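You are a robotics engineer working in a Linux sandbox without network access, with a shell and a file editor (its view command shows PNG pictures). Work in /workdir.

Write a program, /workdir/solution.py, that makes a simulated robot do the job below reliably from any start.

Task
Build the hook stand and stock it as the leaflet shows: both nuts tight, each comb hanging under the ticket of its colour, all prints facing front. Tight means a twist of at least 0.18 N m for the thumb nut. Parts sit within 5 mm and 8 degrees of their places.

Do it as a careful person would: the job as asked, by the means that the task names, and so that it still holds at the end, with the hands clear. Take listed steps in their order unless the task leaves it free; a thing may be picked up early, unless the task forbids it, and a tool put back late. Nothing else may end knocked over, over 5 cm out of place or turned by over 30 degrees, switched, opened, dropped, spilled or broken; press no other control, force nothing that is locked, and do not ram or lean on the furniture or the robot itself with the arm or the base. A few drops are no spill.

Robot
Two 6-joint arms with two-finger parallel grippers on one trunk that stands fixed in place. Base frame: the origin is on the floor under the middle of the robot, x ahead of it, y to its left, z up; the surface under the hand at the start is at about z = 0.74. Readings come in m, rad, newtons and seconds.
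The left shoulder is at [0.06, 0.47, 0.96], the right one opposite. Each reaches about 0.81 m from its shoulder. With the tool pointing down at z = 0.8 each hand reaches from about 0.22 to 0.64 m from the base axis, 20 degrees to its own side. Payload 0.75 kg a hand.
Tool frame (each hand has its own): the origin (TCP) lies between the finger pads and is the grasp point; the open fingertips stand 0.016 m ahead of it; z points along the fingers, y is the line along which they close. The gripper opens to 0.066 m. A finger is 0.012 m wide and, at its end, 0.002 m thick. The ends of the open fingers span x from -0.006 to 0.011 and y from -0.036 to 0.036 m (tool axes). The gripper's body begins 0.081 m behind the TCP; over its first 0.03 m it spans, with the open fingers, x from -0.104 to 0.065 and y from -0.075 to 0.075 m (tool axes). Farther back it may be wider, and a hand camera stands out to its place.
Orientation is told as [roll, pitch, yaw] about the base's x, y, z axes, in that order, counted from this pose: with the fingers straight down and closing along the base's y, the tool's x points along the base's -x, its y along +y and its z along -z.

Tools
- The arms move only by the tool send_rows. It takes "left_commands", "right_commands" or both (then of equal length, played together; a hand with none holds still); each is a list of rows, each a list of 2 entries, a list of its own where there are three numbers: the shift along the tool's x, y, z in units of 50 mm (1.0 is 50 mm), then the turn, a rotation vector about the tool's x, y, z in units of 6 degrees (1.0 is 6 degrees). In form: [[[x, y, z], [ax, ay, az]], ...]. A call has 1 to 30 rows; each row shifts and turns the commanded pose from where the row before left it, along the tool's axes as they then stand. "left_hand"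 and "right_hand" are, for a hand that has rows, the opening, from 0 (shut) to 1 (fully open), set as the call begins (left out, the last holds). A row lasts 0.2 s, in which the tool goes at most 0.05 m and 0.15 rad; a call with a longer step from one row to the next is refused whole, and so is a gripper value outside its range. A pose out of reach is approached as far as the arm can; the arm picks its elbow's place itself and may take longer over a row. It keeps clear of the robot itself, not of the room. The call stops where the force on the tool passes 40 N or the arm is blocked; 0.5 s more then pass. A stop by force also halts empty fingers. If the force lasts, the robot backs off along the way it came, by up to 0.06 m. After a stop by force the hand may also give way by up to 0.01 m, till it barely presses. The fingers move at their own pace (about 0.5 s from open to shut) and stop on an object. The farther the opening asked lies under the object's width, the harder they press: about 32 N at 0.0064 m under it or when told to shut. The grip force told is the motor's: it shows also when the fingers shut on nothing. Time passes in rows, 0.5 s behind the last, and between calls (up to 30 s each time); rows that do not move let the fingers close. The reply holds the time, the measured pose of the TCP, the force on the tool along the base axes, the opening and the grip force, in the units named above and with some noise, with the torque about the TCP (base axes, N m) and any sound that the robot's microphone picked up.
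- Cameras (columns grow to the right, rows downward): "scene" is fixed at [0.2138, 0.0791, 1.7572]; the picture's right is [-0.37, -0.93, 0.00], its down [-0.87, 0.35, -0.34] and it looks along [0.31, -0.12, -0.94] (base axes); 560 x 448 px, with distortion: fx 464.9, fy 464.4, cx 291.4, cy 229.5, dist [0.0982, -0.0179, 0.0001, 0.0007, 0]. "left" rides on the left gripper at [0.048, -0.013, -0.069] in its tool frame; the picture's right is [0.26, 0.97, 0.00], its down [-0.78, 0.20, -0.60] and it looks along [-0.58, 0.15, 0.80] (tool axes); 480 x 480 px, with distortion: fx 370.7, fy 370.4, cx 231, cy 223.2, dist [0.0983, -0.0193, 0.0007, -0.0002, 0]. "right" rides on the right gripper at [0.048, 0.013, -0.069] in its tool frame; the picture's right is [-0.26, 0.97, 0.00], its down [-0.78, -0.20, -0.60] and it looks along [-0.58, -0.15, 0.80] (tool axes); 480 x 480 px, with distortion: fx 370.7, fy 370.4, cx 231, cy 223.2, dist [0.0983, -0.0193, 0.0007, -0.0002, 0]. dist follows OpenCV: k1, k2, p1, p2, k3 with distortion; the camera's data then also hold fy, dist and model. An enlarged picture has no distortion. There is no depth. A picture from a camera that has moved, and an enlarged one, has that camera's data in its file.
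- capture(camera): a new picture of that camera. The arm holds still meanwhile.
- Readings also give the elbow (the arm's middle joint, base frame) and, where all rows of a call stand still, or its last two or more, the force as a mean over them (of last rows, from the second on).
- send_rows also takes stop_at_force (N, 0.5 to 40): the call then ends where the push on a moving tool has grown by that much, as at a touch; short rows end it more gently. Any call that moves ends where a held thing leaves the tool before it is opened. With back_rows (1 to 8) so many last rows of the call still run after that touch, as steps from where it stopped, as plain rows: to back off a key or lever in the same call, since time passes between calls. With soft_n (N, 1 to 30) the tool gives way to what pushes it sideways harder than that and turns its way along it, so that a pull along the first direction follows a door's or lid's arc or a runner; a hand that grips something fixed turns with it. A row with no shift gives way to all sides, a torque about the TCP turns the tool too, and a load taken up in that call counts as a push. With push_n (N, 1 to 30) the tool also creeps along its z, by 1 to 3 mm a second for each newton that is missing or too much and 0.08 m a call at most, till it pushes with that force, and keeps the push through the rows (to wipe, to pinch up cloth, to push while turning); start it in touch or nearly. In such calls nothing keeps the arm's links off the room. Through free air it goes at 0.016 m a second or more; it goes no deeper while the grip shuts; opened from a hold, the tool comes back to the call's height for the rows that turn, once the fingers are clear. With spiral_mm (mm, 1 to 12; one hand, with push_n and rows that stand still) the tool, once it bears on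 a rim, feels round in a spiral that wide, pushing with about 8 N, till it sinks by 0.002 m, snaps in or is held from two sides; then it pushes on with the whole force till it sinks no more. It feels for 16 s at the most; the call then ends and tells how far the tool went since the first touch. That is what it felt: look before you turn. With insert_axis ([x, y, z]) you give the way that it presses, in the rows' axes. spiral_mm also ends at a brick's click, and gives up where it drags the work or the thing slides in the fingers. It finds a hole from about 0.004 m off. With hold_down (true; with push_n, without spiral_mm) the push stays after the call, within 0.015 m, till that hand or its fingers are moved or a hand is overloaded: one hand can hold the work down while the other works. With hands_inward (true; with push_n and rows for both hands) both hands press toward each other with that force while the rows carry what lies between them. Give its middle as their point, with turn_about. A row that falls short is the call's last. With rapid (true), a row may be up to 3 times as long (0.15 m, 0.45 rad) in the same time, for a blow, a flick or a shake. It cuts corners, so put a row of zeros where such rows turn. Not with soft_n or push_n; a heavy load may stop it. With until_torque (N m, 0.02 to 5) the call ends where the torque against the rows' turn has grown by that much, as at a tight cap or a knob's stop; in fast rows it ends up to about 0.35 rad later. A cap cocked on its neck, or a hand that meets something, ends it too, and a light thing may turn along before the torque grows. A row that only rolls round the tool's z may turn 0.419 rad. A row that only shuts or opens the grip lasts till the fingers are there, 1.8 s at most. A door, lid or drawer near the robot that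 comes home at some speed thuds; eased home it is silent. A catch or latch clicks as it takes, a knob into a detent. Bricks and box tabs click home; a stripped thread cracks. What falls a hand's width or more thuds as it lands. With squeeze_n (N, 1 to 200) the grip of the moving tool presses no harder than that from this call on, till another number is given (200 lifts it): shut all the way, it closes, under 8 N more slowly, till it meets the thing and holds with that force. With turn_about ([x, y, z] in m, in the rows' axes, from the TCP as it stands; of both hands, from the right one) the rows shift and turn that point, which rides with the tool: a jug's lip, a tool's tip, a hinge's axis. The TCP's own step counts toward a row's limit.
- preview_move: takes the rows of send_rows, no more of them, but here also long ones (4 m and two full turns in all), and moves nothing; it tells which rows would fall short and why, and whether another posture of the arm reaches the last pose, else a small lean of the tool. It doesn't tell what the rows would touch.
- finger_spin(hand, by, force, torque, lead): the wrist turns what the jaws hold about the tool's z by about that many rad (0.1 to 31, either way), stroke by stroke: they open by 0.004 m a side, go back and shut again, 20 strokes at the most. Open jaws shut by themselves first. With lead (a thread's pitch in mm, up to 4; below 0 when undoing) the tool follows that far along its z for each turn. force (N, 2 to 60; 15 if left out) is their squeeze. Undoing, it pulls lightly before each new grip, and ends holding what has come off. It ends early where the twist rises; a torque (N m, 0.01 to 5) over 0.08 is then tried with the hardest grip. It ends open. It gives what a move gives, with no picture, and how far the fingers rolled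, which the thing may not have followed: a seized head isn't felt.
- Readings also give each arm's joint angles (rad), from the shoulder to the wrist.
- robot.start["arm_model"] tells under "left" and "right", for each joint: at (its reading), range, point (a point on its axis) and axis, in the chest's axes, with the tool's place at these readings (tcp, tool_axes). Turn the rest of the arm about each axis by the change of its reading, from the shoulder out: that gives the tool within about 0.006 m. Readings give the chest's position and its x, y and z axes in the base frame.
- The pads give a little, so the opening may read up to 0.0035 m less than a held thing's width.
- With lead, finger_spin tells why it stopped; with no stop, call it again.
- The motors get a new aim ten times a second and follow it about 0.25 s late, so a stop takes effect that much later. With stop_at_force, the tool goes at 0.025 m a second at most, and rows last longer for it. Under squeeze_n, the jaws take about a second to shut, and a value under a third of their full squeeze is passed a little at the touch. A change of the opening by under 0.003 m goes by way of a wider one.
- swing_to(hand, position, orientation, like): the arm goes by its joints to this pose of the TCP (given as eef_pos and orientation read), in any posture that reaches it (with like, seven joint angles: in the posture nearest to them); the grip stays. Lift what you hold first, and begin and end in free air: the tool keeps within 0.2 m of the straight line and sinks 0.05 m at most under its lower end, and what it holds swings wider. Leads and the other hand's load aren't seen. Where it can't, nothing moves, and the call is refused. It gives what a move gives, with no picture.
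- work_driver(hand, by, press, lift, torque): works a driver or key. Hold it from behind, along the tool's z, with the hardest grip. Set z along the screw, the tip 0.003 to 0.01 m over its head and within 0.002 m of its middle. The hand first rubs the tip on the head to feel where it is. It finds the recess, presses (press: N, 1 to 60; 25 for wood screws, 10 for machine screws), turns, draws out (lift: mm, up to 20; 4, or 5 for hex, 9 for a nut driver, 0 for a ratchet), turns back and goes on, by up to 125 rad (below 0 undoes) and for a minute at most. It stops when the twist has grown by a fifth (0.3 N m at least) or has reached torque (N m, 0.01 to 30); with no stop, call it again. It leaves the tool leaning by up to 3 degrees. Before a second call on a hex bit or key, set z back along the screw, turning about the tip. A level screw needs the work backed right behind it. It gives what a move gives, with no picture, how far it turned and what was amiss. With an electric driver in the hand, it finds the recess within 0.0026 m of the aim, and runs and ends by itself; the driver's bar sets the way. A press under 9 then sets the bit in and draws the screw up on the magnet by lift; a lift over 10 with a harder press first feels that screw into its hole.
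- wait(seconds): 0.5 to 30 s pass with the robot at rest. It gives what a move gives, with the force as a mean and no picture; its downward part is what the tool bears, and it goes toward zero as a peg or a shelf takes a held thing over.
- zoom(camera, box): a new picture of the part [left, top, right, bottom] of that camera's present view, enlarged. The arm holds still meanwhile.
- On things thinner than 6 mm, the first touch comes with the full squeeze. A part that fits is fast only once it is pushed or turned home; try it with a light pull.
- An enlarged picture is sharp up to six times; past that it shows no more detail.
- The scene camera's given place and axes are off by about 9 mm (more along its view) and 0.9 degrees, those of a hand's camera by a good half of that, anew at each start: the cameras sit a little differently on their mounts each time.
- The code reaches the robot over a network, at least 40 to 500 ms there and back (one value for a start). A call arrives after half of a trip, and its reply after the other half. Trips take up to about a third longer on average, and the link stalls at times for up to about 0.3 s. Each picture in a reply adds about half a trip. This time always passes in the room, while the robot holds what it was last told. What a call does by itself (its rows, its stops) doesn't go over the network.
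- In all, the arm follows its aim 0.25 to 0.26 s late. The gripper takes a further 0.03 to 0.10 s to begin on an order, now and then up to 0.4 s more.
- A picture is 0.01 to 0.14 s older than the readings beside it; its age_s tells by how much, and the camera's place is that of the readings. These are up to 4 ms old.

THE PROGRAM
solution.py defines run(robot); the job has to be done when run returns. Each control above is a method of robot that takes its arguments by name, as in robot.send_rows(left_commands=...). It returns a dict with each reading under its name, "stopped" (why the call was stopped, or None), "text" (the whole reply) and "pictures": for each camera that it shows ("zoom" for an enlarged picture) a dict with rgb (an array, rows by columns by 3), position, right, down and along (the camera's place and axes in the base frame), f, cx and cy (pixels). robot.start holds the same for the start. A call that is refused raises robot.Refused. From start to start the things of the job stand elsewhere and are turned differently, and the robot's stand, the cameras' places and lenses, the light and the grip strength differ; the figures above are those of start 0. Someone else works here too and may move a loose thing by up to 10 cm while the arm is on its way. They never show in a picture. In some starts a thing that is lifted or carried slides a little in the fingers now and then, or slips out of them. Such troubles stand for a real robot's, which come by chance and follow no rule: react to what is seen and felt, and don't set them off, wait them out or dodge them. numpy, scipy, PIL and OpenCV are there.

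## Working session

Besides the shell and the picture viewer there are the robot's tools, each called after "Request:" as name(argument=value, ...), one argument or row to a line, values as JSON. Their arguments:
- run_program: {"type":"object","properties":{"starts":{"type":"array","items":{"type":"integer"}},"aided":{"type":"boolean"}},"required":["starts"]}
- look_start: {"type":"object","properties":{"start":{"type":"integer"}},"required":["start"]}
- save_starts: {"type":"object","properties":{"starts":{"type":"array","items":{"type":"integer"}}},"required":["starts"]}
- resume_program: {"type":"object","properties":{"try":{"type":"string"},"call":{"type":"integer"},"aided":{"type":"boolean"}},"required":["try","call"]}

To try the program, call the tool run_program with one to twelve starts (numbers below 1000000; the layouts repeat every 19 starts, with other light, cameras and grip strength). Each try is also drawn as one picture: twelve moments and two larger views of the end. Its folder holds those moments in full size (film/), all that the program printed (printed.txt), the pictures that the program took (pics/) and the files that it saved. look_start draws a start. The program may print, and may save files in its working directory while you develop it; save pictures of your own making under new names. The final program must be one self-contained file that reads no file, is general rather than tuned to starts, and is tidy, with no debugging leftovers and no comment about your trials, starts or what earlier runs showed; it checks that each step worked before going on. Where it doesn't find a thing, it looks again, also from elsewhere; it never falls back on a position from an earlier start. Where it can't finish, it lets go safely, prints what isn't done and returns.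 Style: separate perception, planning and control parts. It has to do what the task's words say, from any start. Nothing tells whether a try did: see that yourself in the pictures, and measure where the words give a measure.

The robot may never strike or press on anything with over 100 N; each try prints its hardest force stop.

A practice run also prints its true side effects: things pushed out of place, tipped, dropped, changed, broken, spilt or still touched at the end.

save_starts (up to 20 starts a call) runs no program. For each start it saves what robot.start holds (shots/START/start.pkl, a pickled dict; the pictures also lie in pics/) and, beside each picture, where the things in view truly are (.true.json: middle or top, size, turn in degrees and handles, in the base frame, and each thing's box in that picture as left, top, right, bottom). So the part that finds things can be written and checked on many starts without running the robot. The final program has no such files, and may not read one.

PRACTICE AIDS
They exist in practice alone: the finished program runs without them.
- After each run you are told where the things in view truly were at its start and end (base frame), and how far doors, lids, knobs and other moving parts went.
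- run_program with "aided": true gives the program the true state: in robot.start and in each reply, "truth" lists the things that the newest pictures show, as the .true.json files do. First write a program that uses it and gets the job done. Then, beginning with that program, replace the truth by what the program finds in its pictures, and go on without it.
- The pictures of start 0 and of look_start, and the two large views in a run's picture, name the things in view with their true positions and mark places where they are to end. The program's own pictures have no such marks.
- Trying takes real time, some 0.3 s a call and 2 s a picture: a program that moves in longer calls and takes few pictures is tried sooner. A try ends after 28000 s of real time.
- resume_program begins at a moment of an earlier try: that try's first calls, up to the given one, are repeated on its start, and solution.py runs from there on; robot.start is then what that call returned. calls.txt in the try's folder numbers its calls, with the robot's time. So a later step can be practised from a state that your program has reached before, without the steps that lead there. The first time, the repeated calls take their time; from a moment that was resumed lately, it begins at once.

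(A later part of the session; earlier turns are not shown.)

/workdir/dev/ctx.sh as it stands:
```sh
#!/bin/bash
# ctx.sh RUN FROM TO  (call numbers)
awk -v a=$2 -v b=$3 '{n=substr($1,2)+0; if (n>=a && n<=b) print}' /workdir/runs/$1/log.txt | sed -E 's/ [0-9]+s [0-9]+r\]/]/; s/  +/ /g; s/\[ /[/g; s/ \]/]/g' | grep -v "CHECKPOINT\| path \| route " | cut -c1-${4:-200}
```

View /workdir/pics/a.png

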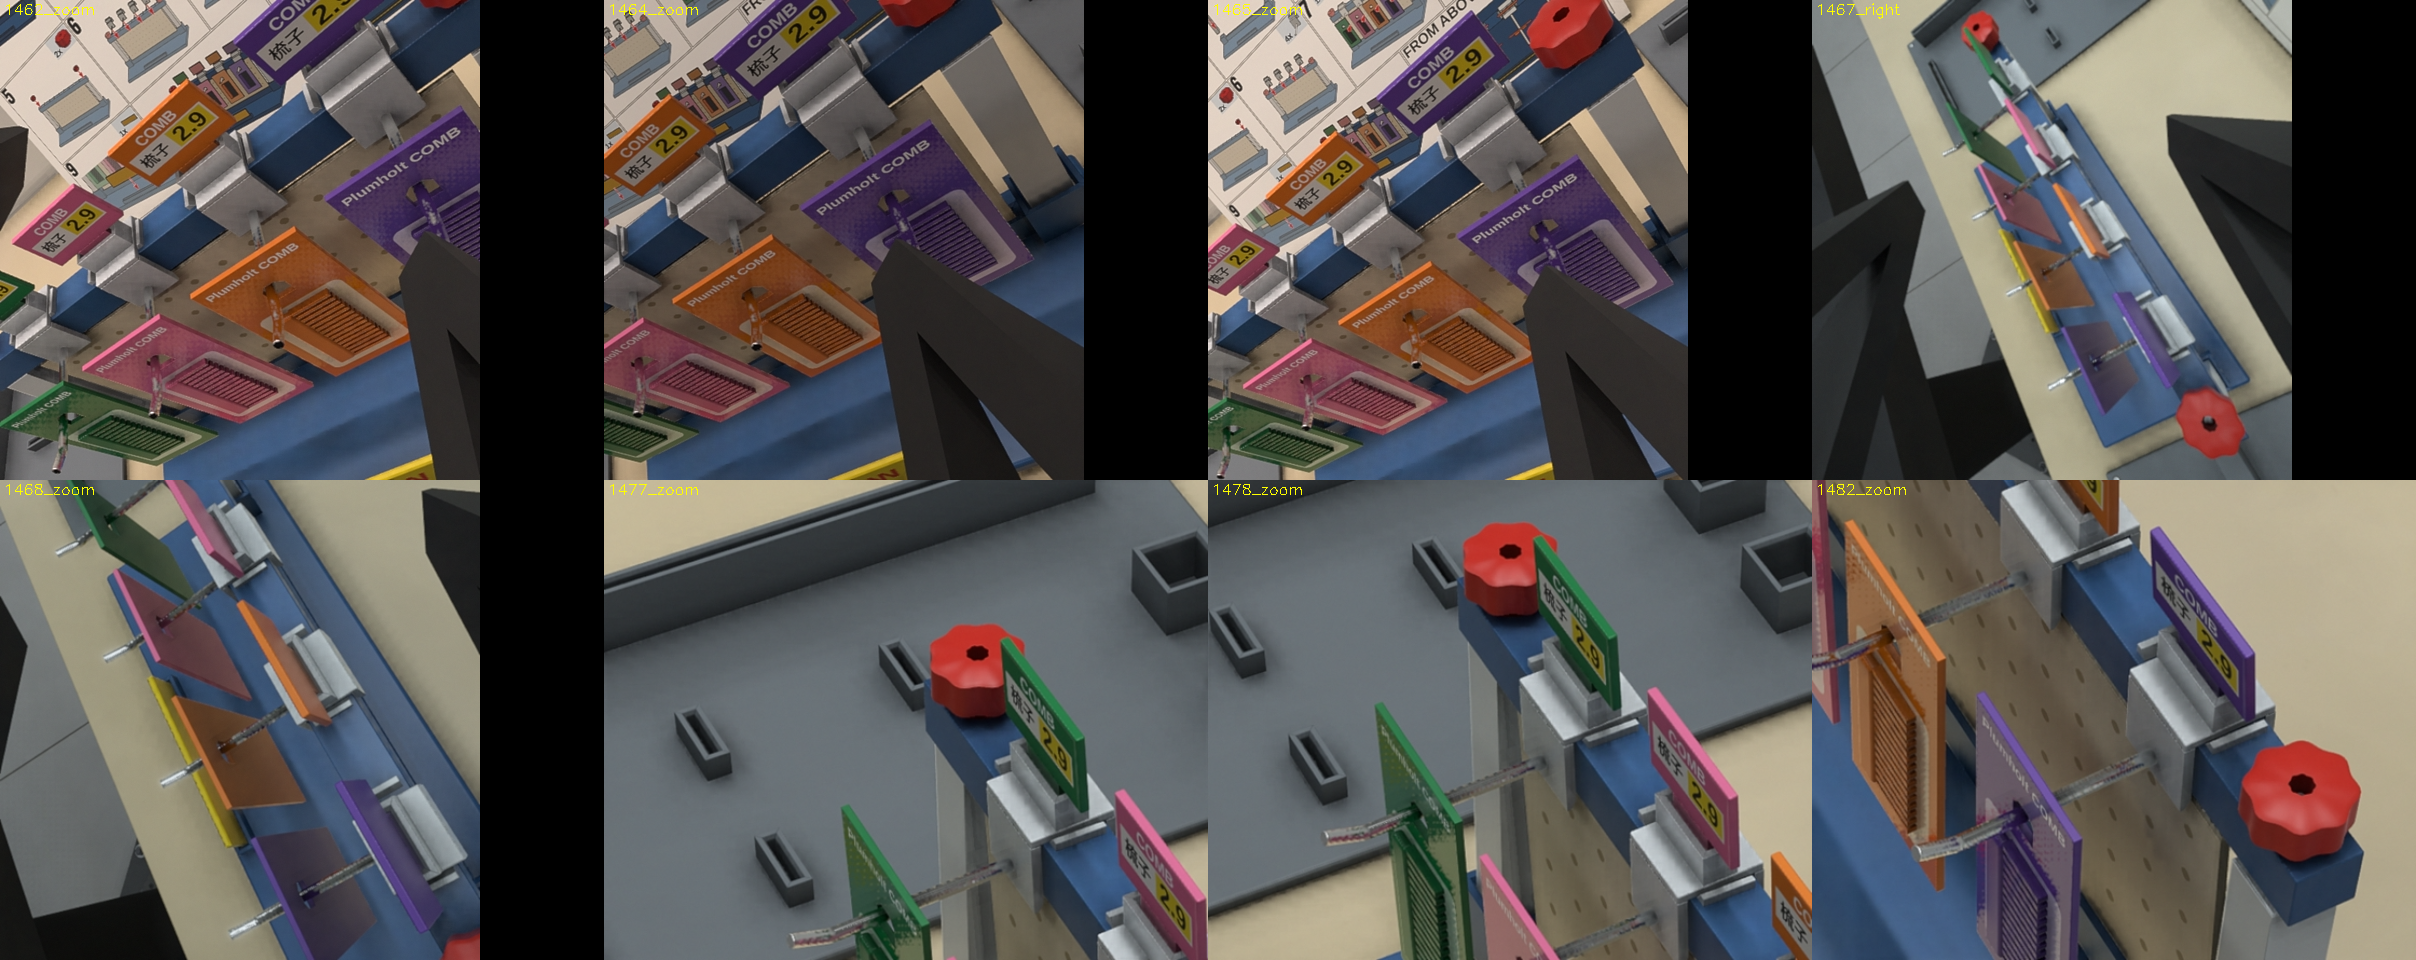

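Request:
run_program(
  starts=[34,137,120,112],
  aided=true,
)

```text
start 34: the program ran to its end; ended at 1538 s after 957 calls; force stops 2, the hardest at 40 N; side effects: none; picture: runs/045_start34/film.png
truly, at the start (base frame, m): hook stand base middle [0.594, -0.056, 0.762], turned -85.0 degrees; upright middle [0.655, 0.195, 0.829], turned -90.0 degrees; upright middle [0.655, 0.255, 0.829], turned -90.0 degrees; dotted back panel middle [0.52, 0.33, 0.812], turned 0.0 degrees; hook bar middle [0.458, -0.063, 0.751], turned -91.0 degrees; display hook middle [0.434, -0.283, 0.779], turned -90.0 degrees; green comb middle [0.647, -0.385, 0.801], turned -90.0 degrees; green ticket middle [0.465, 0.19, 0.766], turned -90.0 degrees; display hook middle [0.434, -0.335, 0.779], turned -90.0 degrees; pink comb middle [0.567, -0.305, 0.801], turned -90.0 degrees; pink ticket middle [0.545, 0.19, 0.766], turned -90.0 degrees; display hook middle [0.434, -0.387, 0.779], turned -90.0 degrees; orange comb middle [0.647, -0.305, 0.801], turned -90.0 degrees; orange ticket middle [0.465, 0.26, 0.766], turned -90.0 degrees; display hook middle [0.421, -0.518, 0.754], turned 75.0 degrees; purple comb middle [0.567, -0.385, 0.801], turned -90.0 degrees
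truly, at the end (base frame, m): hook stand base middle [0.386, -0.035, 0.762], turned -91.0 degrees; upright middle [0.431, 0.114, 0.837], turned 179.0 degrees; upright middle [0.427, -0.185, 0.837], turned 179.0 degrees; dotted back panel middle [0.432, -0.036, 0.82], turned -91.0 degrees; hook bar middle [0.428, -0.035, 0.901], turned -91.0 degrees; display hook middle [0.393, 0.0, 0.903], turned -91.0 degrees; green comb middle [0.647, -0.385, 0.801], turned -90.0 degrees; green ticket middle [0.465, 0.19, 0.766], turned -90.0 degrees; display hook middle [0.392, -0.068, 0.903], turned -91.0 degrees; pink comb middle [0.567, -0.305, 0.801], turned -90.0 degrees; pink ticket middle [0.545, 0.19, 0.766], turned -90.0 degrees; display hook middle [0.394, 0.068, 0.903], turned -91.0 degrees; orange comb middle [0.647, -0.305, 0.801], turned -90.0 degrees; orange ticket middle [0.465, 0.26, 0.766], turned -90.0 degrees; display hook middle [0.333, -0.384, 0.754], turned 124.0 degrees; purple comb middle [0.567, -0.385, 0.801], turned -90.0 degrees
[339 534s 575r] TROUBLE Trouble('the left arm was stopped: stopped in row 14 (left hand): the force on the tool passed its limit at 40 N (the readings are from after the stop); the commanded pose is now the measured one') ['travel:2345', 'go:2342', 'follow:2260', 'send:2211']
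[341 537s 578r] TROUBLE Trouble('the left arm was stopped: stopped in row 4 (left hand): the force on the tool passed its limit at 40 N (the readings are from after the stop); the commanded pose is now the measured one') ['park:2353', 'go:2342', 'follow:2260', 'send:2211']
[401 607s 643r] TROUBLE Moved('the panel lies otherwise than thought') ['carry:2656', 'pick:2423', 'grip:2378', 'approach:2367']
[432 662s 696r] TROUBLE Trouble('something is in the way of the left hand') ['insert:2538', 'line_up:2483', 'glide:2477', 'creep:2293']
[945 1488s 1538r] TROUBLE Trouble('no hook can be brought to its place') ['work:2894', 'stepping:3183', 'advance:2873', 'fill:2841']
[952 1518s 1573r] TROUBLE Trouble('no hook can be brought to its place') ['work:2894', 'stepping:3183', 'advance:2873', 'fill:2841']
[957 1518s 1606r] TROUBLE Trouble('no hook can be brought to its place') ['work:2894', 'stepping:3183', 'advance:2873', 'fill:2841']
halted at hook call 957
real 1606 cpu 481

start 137: the program ran to its end; ended at 2075 s after 1304 calls; force stops 0; side effects: none; picture: runs/045_start137/film.png
truly, at the start (base frame, m): hook stand base middle [0.534, 0.041, 0.762], turned -87.0 degrees; upright middle [0.555, 0.295, 0.829], turned -90.0 degrees; upright middle [0.555, 0.355, 0.829], turned -90.0 degrees; dotted back panel middle [0.42, 0.43, 0.812], turned 0.0 degrees; hook bar middle [0.39, 0.047, 0.751], turned 89.0 degrees; display hook middle [0.334, -0.183, 0.779], turned -90.0 degrees; green comb middle [0.547, -0.285, 0.801], turned -90.0 degrees; green ticket middle [0.365, 0.29, 0.766], turned -90.0 degrees; display hook middle [0.334, -0.235, 0.779], turned -90.0 degrees; pink comb middle [0.467, -0.205, 0.801], turned -90.0 degrees; pink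 ticket middle [0.445, 0.29, 0.766], turned -90.0 degrees; display hook middle [0.334, -0.287, 0.779], turned -90.0 degrees; orange comb middle [0.547, -0.205, 0.801], turned -90.0 degrees; orange ticket middle [0.365, 0.36, 0.766], turned -90.0 degrees; display hook middle [0.334, -0.339, 0.779], turned -90.0 degrees; purple comb middle [0.467, -0.285, 0.801], turned -90.0 degrees
truly, at the end (base frame, m): hook stand base middle [0.374, 0.025, 0.762], turned -90.0 degrees; upright middle [0.416, 0.175, 0.837], turned -1.0 degrees; upright middle [0.417, -0.124, 0.837], turned -90.0 degrees; dotted back panel middle [0.419, 0.025, 0.82], turned -90.0 degrees; hook bar middle [0.417, 0.025, 0.901], turned 90.0 degrees; display hook middle [0.381, -0.076, 0.902], turned -90.0 degrees; green comb middle [0.365, 0.127, 0.854], turned -89.0 degrees; green ticket middle [0.414, 0.127, 0.933], turned -90.0 degrees; display hook middle [0.381, -0.01, 0.902], turned -90.0 degrees; pink comb middle [0.367, 0.06, 0.854], turned -90.0 degrees; pink ticket middle [0.415, 0.06, 0.933], turned -90.0 degrees; display hook middle [0.38, 0.127, 0.902], turned -90.0 degrees; orange comb middle [0.368, -0.01, 0.854], turned -89.0 degrees; orange ticket middle [0.415, -0.01, 0.933], turned -90.0 degrees; display hook middle [0.38, 0.06, 0.902], turned -90.0 degrees; purple comb middle [0.369, -0.076, 0.854], turned -90.0 degrees
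[190 285s 283r] TROUBLE Missing('the upright is not where it should be') ['carry:2656', 'pick:2423', 'grip:2378', 'approach:2364']
[1248 1918s 1893r] TROUBLE Trouble('no sign can be brought to its place') ['work:2894', 'stepping:3183', 'advance:2873', 'fill:2841']
[1268 1976s 1937r] TROUBLE Trouble('no sign can be brought to its place') ['work:2894', 'stepping:3183', 'advance:2873', 'fill:2841']
[1304 2075s 2026r] TROUBLE Trouble('no sign can be brought to its place') ['work:2894', 'stepping:3183', 'advance:2873', 'fill:2841']
halted at sign call 1304
real 2026 cpu 567

start 120: the program ran to its end; ended at 1916 s after 1323 calls; force stops 0; side effects: none; picture: runs/045_start120/film.png
truly, at the start (base frame, m): hook stand base middle [0.537, -0.023, 0.762], turned -89.0 degrees; upright middle [0.555, 0.245, 0.829], turned -90.0 degrees; upright middle [0.555, 0.305, 0.829], turned -90.0 degrees; dotted back panel middle [0.42, 0.38, 0.812], turned 0.0 degrees; hook bar middle [0.385, 0.012, 0.751], turned -88.0 degrees; display hook middle [0.334, -0.233, 0.779], turned -90.0 degrees; green comb middle [0.547, -0.335, 0.801], turned -90.0 degrees; green ticket middle [0.365, 0.24, 0.766], turned -90.0 degrees; display hook middle [0.334, -0.285, 0.779], turned -90.0 degrees; pink comb middle [0.467, -0.255, 0.801], turned -90.0 degrees; pink ticket middle [0.445, 0.24, 0.766], turned -90.0 degrees; display hook middle [0.334, -0.337, 0.779], turned -90.0 degrees; orange comb middle [0.547, -0.255, 0.801], turned -90.0 degrees; orange ticket middle [0.365, 0.31, 0.766], turned -90.0 degrees; display hook middle [0.334, -0.389, 0.779], turned -90.0 degrees; purple comb middle [0.467, -0.335, 0.801], turned -90.0 degrees
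truly, at the end (base frame, m): hook stand base middle [0.384, 0.011, 0.762], turned -90.0 degrees; upright middle [0.425, 0.161, 0.837], turned -91.0 degrees; upright middle [0.427, -0.14, 0.837], turned -90.0 degrees; dotted back panel middle [0.429, 0.01, 0.82], turned -90.0 degrees; hook bar middle [0.426, 0.011, 0.9], turned 90.0 degrees; display hook middle [0.389, -0.092, 0.902], turned -90.0 degrees; green comb middle [0.372, 0.112, 0.854], turned -89.0 degrees; green ticket middle [0.423, 0.112, 0.933], turned -90.0 degrees; display hook middle [0.389, -0.024, 0.902], turned -90.0 degrees; pink comb middle [0.374, 0.045, 0.854], turned -90.0 degrees; pink ticket middle [0.423, 0.045, 0.933], turned -90.0 degrees; display hook middle [0.389, 0.045, 0.902], turned -90.0 degrees; orange comb middle [0.374, -0.023, 0.854], turned -91.0 degrees; orange ticket middle [0.423, -0.024, 0.933], turned -90.0 degrees; display hook middle [0.389, 0.113, 0.902], turned -90.0 degrees; purple comb middle [0.374, -0.091, 0.854], turned -91.0 degrees
[122 178s 198r] TROUBLE Missing('the bar is not where it should be') ['carry:2818', 'carry:2657', 'deliver:2638', 'set_down:2550']
[124 184s 204r] TROUBLE Trouble('the left arm was stopped: stopped in row 1 (left hand): the held thing left the tool; the commanded pose is now the measured one') ['park:2353', 'go:2342', 'follow:2260', 'send:2211']
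[265 379s 388r] TROUBLE Missing('the upright is not where it should be') ['carry:2656', 'pick:2423', 'grip:2378', 'approach:2364']
[276 396s 402r] TROUBLE Missing('the upright is not where it should be') ['carry:2656', 'pick:2423', 'grip:2378', 'approach:2364']
The stand is built and stocked.
TRUE base [0.384, 0.011, 0.762] -90.0 upright: 41,150,97 y-1 t0; 43,-151,97 y0 t0 | panel: 45,-1,80 y0 t3 | bar: 42,0,160 y180 t0 | hook: 5,102,162 y0 t2; 5,34,162 y0 t2; 5,-35,162 y0 t2; 5,-103,162 y0 t2 | comb: g-12,101,114 y1 t3; p-10,34,114 y0 t3; o-10,-34,114 y-1 t2; p-10,-102,114 y-1 t3 | ticket: g39,101,193 y0 t5; p39,34,193 y0 t5; o39,-35,193 y0 t5
real 1959 cpu 546

start 112: the program ran to its end; ended at 1867 s after 1235 calls; force stops 0; side effects: none; picture: runs/045_start112/film.png
truly, at the start (base frame, m): hook stand base middle [0.568, 0.005, 0.762], turned 83.0 degrees; upright middle [0.605, 0.245, 0.829], turned -90.0 degrees; upright middle [0.605, 0.305, 0.829], turned -90.0 degrees; dotted back panel middle [0.47, 0.38, 0.812], turned 0.0 degrees; hook bar middle [0.422, 0.0, 0.751], turned -93.0 degrees; display hook middle [0.384, -0.233, 0.779], turned -90.0 degrees; green comb middle [0.597, -0.335, 0.801], turned -90.0 degrees; green ticket middle [0.415, 0.24, 0.766], turned -90.0 degrees; display hook middle [0.384, -0.285, 0.779], turned -90.0 degrees; pink comb middle [0.517, -0.255, 0.801], turned -90.0 degrees; pink ticket middle [0.495, 0.24, 0.766], turned -90.0 degrees; display hook middle [0.384, -0.337, 0.779], turned -90.0 degrees; orange comb middle [0.597, -0.255, 0.801], turned -90.0 degrees; orange ticket middle [0.415, 0.31, 0.766], turned -90.0 degrees; display hook middle [0.384, -0.389, 0.779], turned -90.0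 degrees; purple comb middle [0.517, -0.335, 0.801], turned -90.0 degrees
truly, at the end (base frame, m): hook stand base middle [0.363, -0.009, 0.762], turned -90.0 degrees; upright middle [0.406, 0.141, 0.837], turned -90.0 degrees; upright middle [0.406, -0.159, 0.837], turned -91.0 degrees; dotted back panel middle [0.409, -0.008, 0.82], turned -90.0 degrees; hook bar middle [0.406, -0.009, 0.9], turned -90.0 degrees; display hook middle [0.37, -0.111, 0.902], turned -90.0 degrees; green comb middle [0.358, 0.094, 0.854], turned -90.0 degrees; green ticket middle [0.404, 0.093, 0.933], turned -90.0 degrees; display hook middle [0.37, -0.043, 0.902], turned -90.0 degrees; pink comb middle [0.356, 0.025, 0.854], turned -93.0 degrees; pink ticket middle [0.404, 0.024, 0.933], turned -90.0 degrees; display hook middle [0.37, 0.094, 0.902], turned -90.0 degrees; orange comb middle [0.356, -0.043, 0.854], turned -88.0 degrees; orange ticket middle [0.404, -0.043, 0.933], turned -90.0 degrees; display hook middle [0.37, 0.025, 0.902], turned -90.0 degrees; purple comb middle [0.356, -0.111, 0.854], turned -90.0 degrees
The stand is built and stocked.
TRUE base [0.363, -0.009, 0.762] -90.0 upright: 43,150,97 y0 t0; 43,-150,97 y-1 t0 | panel: 46,1,80 y0 t3 | bar: 43,0,160 y0 t0 | hook: 7,103,162 y0 t2; 7,34,162 y0 t2; 7,-34,162 y0 t2; 7,-102,162 y0 t2 | comb: g-5,103,114 y0 t2; p-7,34,114 y-3 t3; o-7,-34,114 y2 t3; p-7,-102,114 y0 t2 | ticket: g41,102,193 y0 t7; p41,33,193 y0 t6; o41,-34,193 y0 t5
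real 1914 cpu 488
```

```bash
cd /workdir; dev/ctx.sh 045_start34 0 440 210 | grep "CARRY\|TROUBLE\|SLIDE\|slid\|search.*hook\|absent\|done;\|STOPPED\|truth display" | cut -c1-200; dev/ctx.sh 045_start34 325 345 220; grep -n "route hook\|path" runs/045_start34/log.txt | sed -n 1,12p | cut -c1-160
```

```text
[6] absent hook
[12] search5 hook 0.82 [445.2 -486.5 753.9 53. 89.] 11.5s
[39] CARRY nut left cost 5.42 width 28 open [45.5 45.5] from [400.7 -13.4 740. 131.7 0.] to [327.2 221.5 740. 0.3 0.] depth 0 z [2.3 -2.6 -9.4] [-3.4 -0. -9.4] xz -0.3 strain 0.20 0.05
[66] done; misfit [1.8 7.5] False
[76] CARRY nut right cost 4.08 width 28 open [45.5 45.5] from [377.6 -145.8 740. 102.2 0.] to [330.1 -273.4 740. 0.3 0.] depth 0 z [-0. 0. -10.] [-0. 0. -10.] xz 0.0 strain 0.00 0.08
[103] done; misfit [3.6 0.6] False
[112] CARRY hook right cost 4.50 width 27 open [36.8 44.8] from [445.4 -486.8 753.6 53. 88.9] to [334.9 -341.5 754. 90.3 90.] depth 0 z [-1.2 0.9 -9.9] [-1.7 -0. -9.8] xz 0.2 strain 0.00 0.00
[125] truth display hook [421. -518. 772.] -107.0 90 moved 18
[126] truth display hook [416. -518. 812.] -61.0 90 moved 40
[127] truth display hook [328. -388. 816.] 180.0 91 moved 112
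[128] truth display hook [332. -383. 774.] 175.0 91 moved 42
[131] truth display hook [331. -384. 764.] 147.0 91 moved 10
[132] truth display hook [332. -385. 759.] 115.0 90 moved 5
[133] truth display hook [333. -384. 756.] 104.0 90 moved 3
[134] truth display hook [333. -385. 754.] 93.0 90 moved 2
[140] done; misfit [2.6 0.9] True
[149] CARRY bar right cost 6.45 width 20 open [37.8 37.8] from [453. -56.3 740.1 -0.5 0.] to [506.4 -500.4 740. 90.3 0.] depth 0 z [0. 1.7 -9.8] [-1.7 -0. -9.8] xz 0.2 strain 0.28 0.00
[182] done; misfit [1.8 0.2] True
[191] SLIDE [589.2 -48.1 740. 5. 0.] to [380.2 -28.9 740. 0.3 0.] [('left', [43.0, 150.0, 41.0], [0.8, 0.0, -0.6]), ('right', [-61.0, -45.0, 21.0], [0.0, 0.3, -0.9])]
[237] slid to [381. -28.9 740. 0.3 0.]
[240] CARRY upright left cost 3.84 width 20 open [38. 38.] from [648. 263.4 746. 0.3 0.] to [425. 121.9 754. -90.5 0.1] depth 30 z [5. 0. -8.7] [-0. -5. -8.7] xz 0.5 strain 0.10 0.00
[281] done; misfit [0.5 0.3] True
[281] CARRY upright right cost 2.50 width 20 open [38. 38.] from [425.1 121.9 753.5 -0.8 0.3] to [421.6 -178. 754.7 -0.6 0.3] depth 30 z [0.1 8.6 -5.] [0.1 8.6 -5.] xz 0.9 strain 0.18 0.12
[325] done; misfit [0.5 0.5] True
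[325] CARRY upright left cost 0.46 width 20 open [38. 38.] from [648.3 203.4 746. 0.3 0.] to [425.2 122.1 754.3 -90.7 0.3] depth 30 z [6.4 0. -7.7] [-0.1 -6.4 -7.7] xz 0.6 strain 0.08 0.00
[339] STOPPED send_rows stopped in row 14 (left hand): the force on the tool passed its limit at 40 N (the readings are from after the stop); the commanded pose is now the measured one
[339] TROUBLE Trouble('the left arm was stopped: stopped in row 14 (left hand): the force on the tool passed its limit at 40 N (the readings are from after the stop); the commanded pose is now the mea
[341] STOPPED send_rows stopped in row 4 (left hand): the force on the tool passed its limit at 40 N (the readings are from after the stop); the commanded pose is now the measured one
[341] TROUBLE Trouble('the left arm was stopped: stopped in row 4 (left hand): the force on the tool passed its limit at 40 N (the readings are from after the stop); the commanded pose is now the meas
[353] CARRY upright left cost 0.50 width 20 open [38. 38.] from [648. 203.9 745.8 0.2 0.1] to [425.3 122.2 754.5 -90.6 0.3] depth 30 z [6.4 0. -7.6] [-0. -6.4 -7.7] xz -0.6 strain 0.12 0.00
[394] done; misfit [0.8 0.5] True
[394] CARRY panel left cost 0.78 width 3 open [21. 21.] from [512.6 337.6 746. 90.3 0.] to [423.4 -28. 754.3 -0.5 0.3] depth 18 z [5. 0. -8.7] [0. -5. -8.7] xz -0.5 strain 0.39 0.27
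[401] TROUBLE Moved('the panel lies otherwise than thought') ['carry:2656', 'pick:2423', 'grip:2378', 'approach:2367']
[403] CARRY panel left cost 0.51 width 3 open [21. 21.] from [512.6 337.2 746. 90.5 6.4] to [423.4 -28. 754.3 -0.5 0.3] depth 18 z [4.2 0.7 -9.] [0. -5. -8.7] xz -0.4 strain 0.00 0.26
[432] TROUBLE Trouble('something is in the way of the left hand') ['insert:2538', 'line_up:2483', 'glide:2477', 'creep:2293']
[325] look50 x1.0 124_zoom:0.65/436 125_right:0.78/558 126_zoom:0.77/535 127_zoom:0.80/392 | upright:0.78/416 | left hand [0.5 -0.3 -1.8 -0. -0.2 0.1]; right hand [0.4 -0.7 -1. 0. 0.2 0.]; upright [-0.1 -0.2 0. -0.4 0.1 
[325] done; misfit [0.5 0.5] True
[325] CARRY upright left cost 0.46 width 20 open [38. 38.] from [648.3 203.4 746. 0.3 0.] to [425.2 122.1 754.3 -90.7 0.3] depth 30 z [6.4 0. -7.7] [-0.1 -6.4 -7.7] xz 0.6 strain 0.08 0.00
[328] look51 x1.0 128_left:0.79/395 | upright:0.67/87 | left hand [-0. -0.2 -0.6 -0.2 0. 0.1]; upright [0.1 -0.1 0. -0.2 -0.1 0.1] 0.4s
[330] step err [0.9 0.1 -0.5] 0.3d lag [2. -9.6 -4.7 7.9 5.2 6.3] F [-14. 8.4 0.4] 
[331] step err [-0.3 0.9 -1.8] 0.6d lag [2. -10.7 -4.5 6.9 3.4 7.3] F [-14. 7.7 0.3] 
[332] look52 x1.0 129_left:0.75/308 | upright:0.65/93 | left hand [-0.2 0.7 0.5 -0.3 -0.2 0.2]; upright [0.4 -0.5 0. -0.5 -0.4 -0.4] 0.4s
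[333] step err [0.8 -0.2 0.9] 0.1d lag [1.8 -10.9 -3.2 7.6 3.3 5.7] F [-8.1 3.5 1.8] 
[334] step err [0.1 0.8 -1.2] 0.3d lag [1.2 -11.8 -1.8 10.1 1.5 2.2] F [-15.3 7.8 1.5] 
[335] step err [-1.9 0.8 -1.6] 0.4d lag [1.2 -10.6 -5.4 9.1 3.1 3.6] F [-14.8 7.7 1.1] 
[336] step err [-0.3 -0.6 -0.5] 0.7d lag [1.2 -10.7 -5.2 12.1 3.2 1.7] F [-15.5 8.9 0.3] 
[337] width 0.0 -> 19.3 force 33.2
[338] truth upright [654. 197. 831.] -90.0 1 moved 3
[339] truth upright [641. 202. 830.] -91.0 13 moved 14
[339] STOPPED send_rows stopped in row 14 (left hand): the force on the tool passed its limit at 40 N (the readings are from after the stop); the commanded pose is now the measured one
[339] TROUBLE Trouble('the left arm was stopped: stopped in row 14 (left hand): the force on the tool passed its limit at 40 N (the readings are from after the stop); the commanded pose is now the measured one') ['travel
[340] search53 base 0.91 [381. -27.3 739.9 -0.6 0.3] 1.1s
[341] truth upright [652. 198. 829.] -90.0 3 moved 12
[341] STOPPED send_rows stopped in row 4 (left hand): the force on the tool passed its limit at 40 N (the readings are from after the stop); the commanded pose is now the measured one
[341] TROUBLE Trouble('the left arm was stopped: stopped in row 4 (left hand): the force on the tool passed its limit at 40 N (the readings are from after the stop); the commanded pose is now the measured one') ['park:23
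[342] truth upright [656. 195. 829.] -90.0 1 moved 5
[342] search54 base 0.91 [381. -27.3 740. -0.6 0.3] 1.1s
8:[12 6s 72r]   path left 1 0.02 0.1s
9:[14 44s 78r]   path left 1 0.02 0.1s
10:[16 48s 80r]   path left 1 0.02 0.1s
11:[18 51s 83r]   path left 1 0.02 0.1s
16:[20 55s 93r]   path left 1 0.02 0.2s
18:[22 69s 99r]   path right 1 0.02 0.1s
19:[24 73s 102r]   path right 1 0.02 0.1s
20:[26 77s 104r]   path right 1 0.02 0.1s
21:[28 80s 107r]   path right 1 0.02 0.2s
26:[30 84s 117r]   path right 1 0.02 0.2s
28:[31 97s 132r]  route hook None 10.6s
31:[39 97s 155r]  route hook None 10.3s
```

```bash
cd /workdir; dev/ctx.sh 045_start137 1180 1304 230 | grep -v "step err" | tail -42; dev/ctx.sh 045_start137 183 200 250
```

```text
[1180] width 0.0 -> 3.0 force 33.1
[1183] lookout [-45.2 -255.9 156.4] 1.6s
[1190] look136 x1.0 327_zoom:0.46/290 328_zoom:0.57/673 329_zoom:0.50/411 330_right:0.55/676 331_left:0.53/384 | sign:0.64/351 base:0.50/1041 | left hand [-0.8 0.6 0.5 0. -0.1 0.2]; right hand [-0.5 0.5 -0.7 0.3 -0.2 0.]; sign [0.
[1190] watch: s 30.5 off [0.5 1.5 -0.3 0.3 1.5 0.4] turn 0.6 spread [2.6 12. 7.6 4.4 1.6 1.3]
[1199] look137 x1.0 332_zoom:0.48/313 333_zoom:0.51/526 334_zoom:0.50/362 335_left:0.53/380 | sign:0.65/303 base:0.50/834 | left hand [-2.2 1.7 0.9 0.1 -0.3 0.2]; right hand [-1.4 -1.7 0.9 -0.1 0.2 0.2]; sign [2.9 0.2 2.3 0.2 0.8 
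[1199] watch: s 7.8 off [-1.4 4.8 0.9 -0.9 4.9 -1.] turn 1.2 spread [3.1 7.7 8.5 3.5 1.8 1.3]
[1213] width 22.0 -> 21.8 force 0.0
[1218] width 22.0 -> 21.9 force 0.1
[1222] look138 x1.0 336_zoom:0.39/341 337_left:0.62/486 338_zoom:0.54/516 | sign:0.82/202 | left hand [2.7 -2. -2.3 0. 0.2 -0.]; right hand [0.7 -1.7 2.3 -0.2 0.2 -0.3]; sign [1.2 0.1 0. -4.3 6.4 1.]; base [0.1 0.1 0. 0. -0. -0.2]
[1223] width 22.0 -> 21.8 force 0.0
[1231] width 22.0 -> 21.9 force 0.6
[1235] look139 x1.0 339_zoom:0.39/364 340_left:0.66/502 341_zoom:0.56/552 | sign:0.88/192 | left hand [0.3 -0. -0.3 -0. -0. -0.]; right hand [0.1 -0.6 0.1 -0. 0. 0.]; sign [0.2 0.4 0. 0.2 -0.1 0.1]; base [0.1 -0.2 -0.1 0. 0. 0.] 2
[1236] width 22.0 -> 21.8 force 0.0
[1244] width 22.0 -> 21.9 force 0.3
[1248] look140 x1.0 342_zoom:0.38/363 343_left:0.66/502 344_zoom:0.55/540 | sign:0.88/191 | left hand [-0.2 -0.2 0.2 -0. 0. 0.]; right hand [-0.2 -0.4 0.3 -0. 0. -0.]; sign [0. 0.3 0. -0. 0. 0.]; base [-0. -0.1 -0. 0. 0. -0.] 2.7s
[1248] done; misfit [9.2 23.7] False
[1248] TROUBLE Trouble('no sign can be brought to its place') ['work:2894', 'stepping:3183', 'advance:2873', 'fill:2841']
[1249] search141 base 0.65 [382.3 15.5 739.2 0.1 0.1] 2.7s
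[1264] look142 x1.0 349_left:0.60/690 350_zoom:0.53/543 351_right:0.56/663 352_zoom:0.58/687 353_zoom:0.54/321 | sign:0.69/273 | left hand [-0.1 0.2 -0.7 0. -0. 0.1]; right hand [0.1 1.6 -1.6 0.2 -0.3 -0.]; sign [-0.2 -0.8 0. 0. 0
[1268] TROUBLE Trouble('no sign can be brought to its place') ['work:2894', 'stepping:3183', 'advance:2873', 'fill:2841']
[1269] search143 base 0.85 [381.7 16.1 740. 0. 0.1] 2.1s
[1281] look144 x1.0 358_left:0.63/713 359_zoom:0.64/538 360_right:0.58/670 361_zoom:0.60/690 362_zoom:0.42/392 | sign:0.70/284 | left hand [-0.7 0.1 1. -0.2 0. -0.1]; right hand [-1.2 -1.6 0.8 -0.1 -0. -0.1]; sign [-1. -2. 0. 2.9 
[1286] search145 base 0.84 [381.9 16. 739.8 0.1 0.3] 1.6s
[1300] look146 x1.0 364_left:0.64/1365 365_zoom:0.58/1372 366_zoom:0.60/1134 367_zoom:0.48/660 368_right:0.60/1398 369_zoom:0.48/1341 370_zoom:0.49/1462 371_zoom:0.47/942 372_zoom:0.44/1222 373_zoom:0.43/1262 374_zoom:0.37/420 | s
[1304] TROUBLE Trouble('no sign can be brought to its place') ['work:2894', 'stepping:3183', 'advance:2873', 'fill:2841']
[183] width 38.0 -> 38.1 force 0.1
[187] look33 x1.0 072_zoom:0.89/731 073_left:0.80/755 074_zoom:0.71/665 | upright:0.82/211 | left hand [0.4 0.2 -0.4 -0.1 0.1 0.]; right hand [0.5 -0.7 0.2 0.1 0.1 0.]; upright [-0.5 -0.5 -0. -0.1 -0. 0.]; base [-0.1 0. 0.1 0.1 0. 0.] 1.5s
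[187] done; misfit [0.7 0.1] True
[187] CARRY upright left cost 0.02 width 20 open [38. 38.] from [563.4 285.6 746. -0.1 0.] to [424.5 166.4 753.9 -90.2 0.1] depth 30 z [1.7 -0. -9.8] [-0. -1.7 -9.8] xz -0.2 strain 0.00 0.00
[190] look34 x1.0 075_left:0.63/295 | upright:0.39/89 | left hand [-0. -0.5 -0.7 0.2 0.2 0.1] 0.4s
[190] look35 x3.5 075_left:0.63/295 | upright:0.39/90 | left hand [0.4 -0.4 -0.3 0.2 0.1 0.1] 0.3s
[190] TROUBLE Missing('the upright is not where it should be') ['carry:2656', 'pick:2423', 'grip:2378', 'approach:2364']
[191] search36 base 0.94 [381.5 16. 739.9 -0.1 0.1] 1.4s
[199] CARRY upright left cost 0.04 width 20 open [38. 38.] from [563.4 285.6 746. -0.1 0.] to [424.5 165.9 754.1 89.9 0.1] depth 30 z [-0. -1.7 -9.8] [1.7 0. -9.8] xz 0.2 strain 0.00 0.00
```

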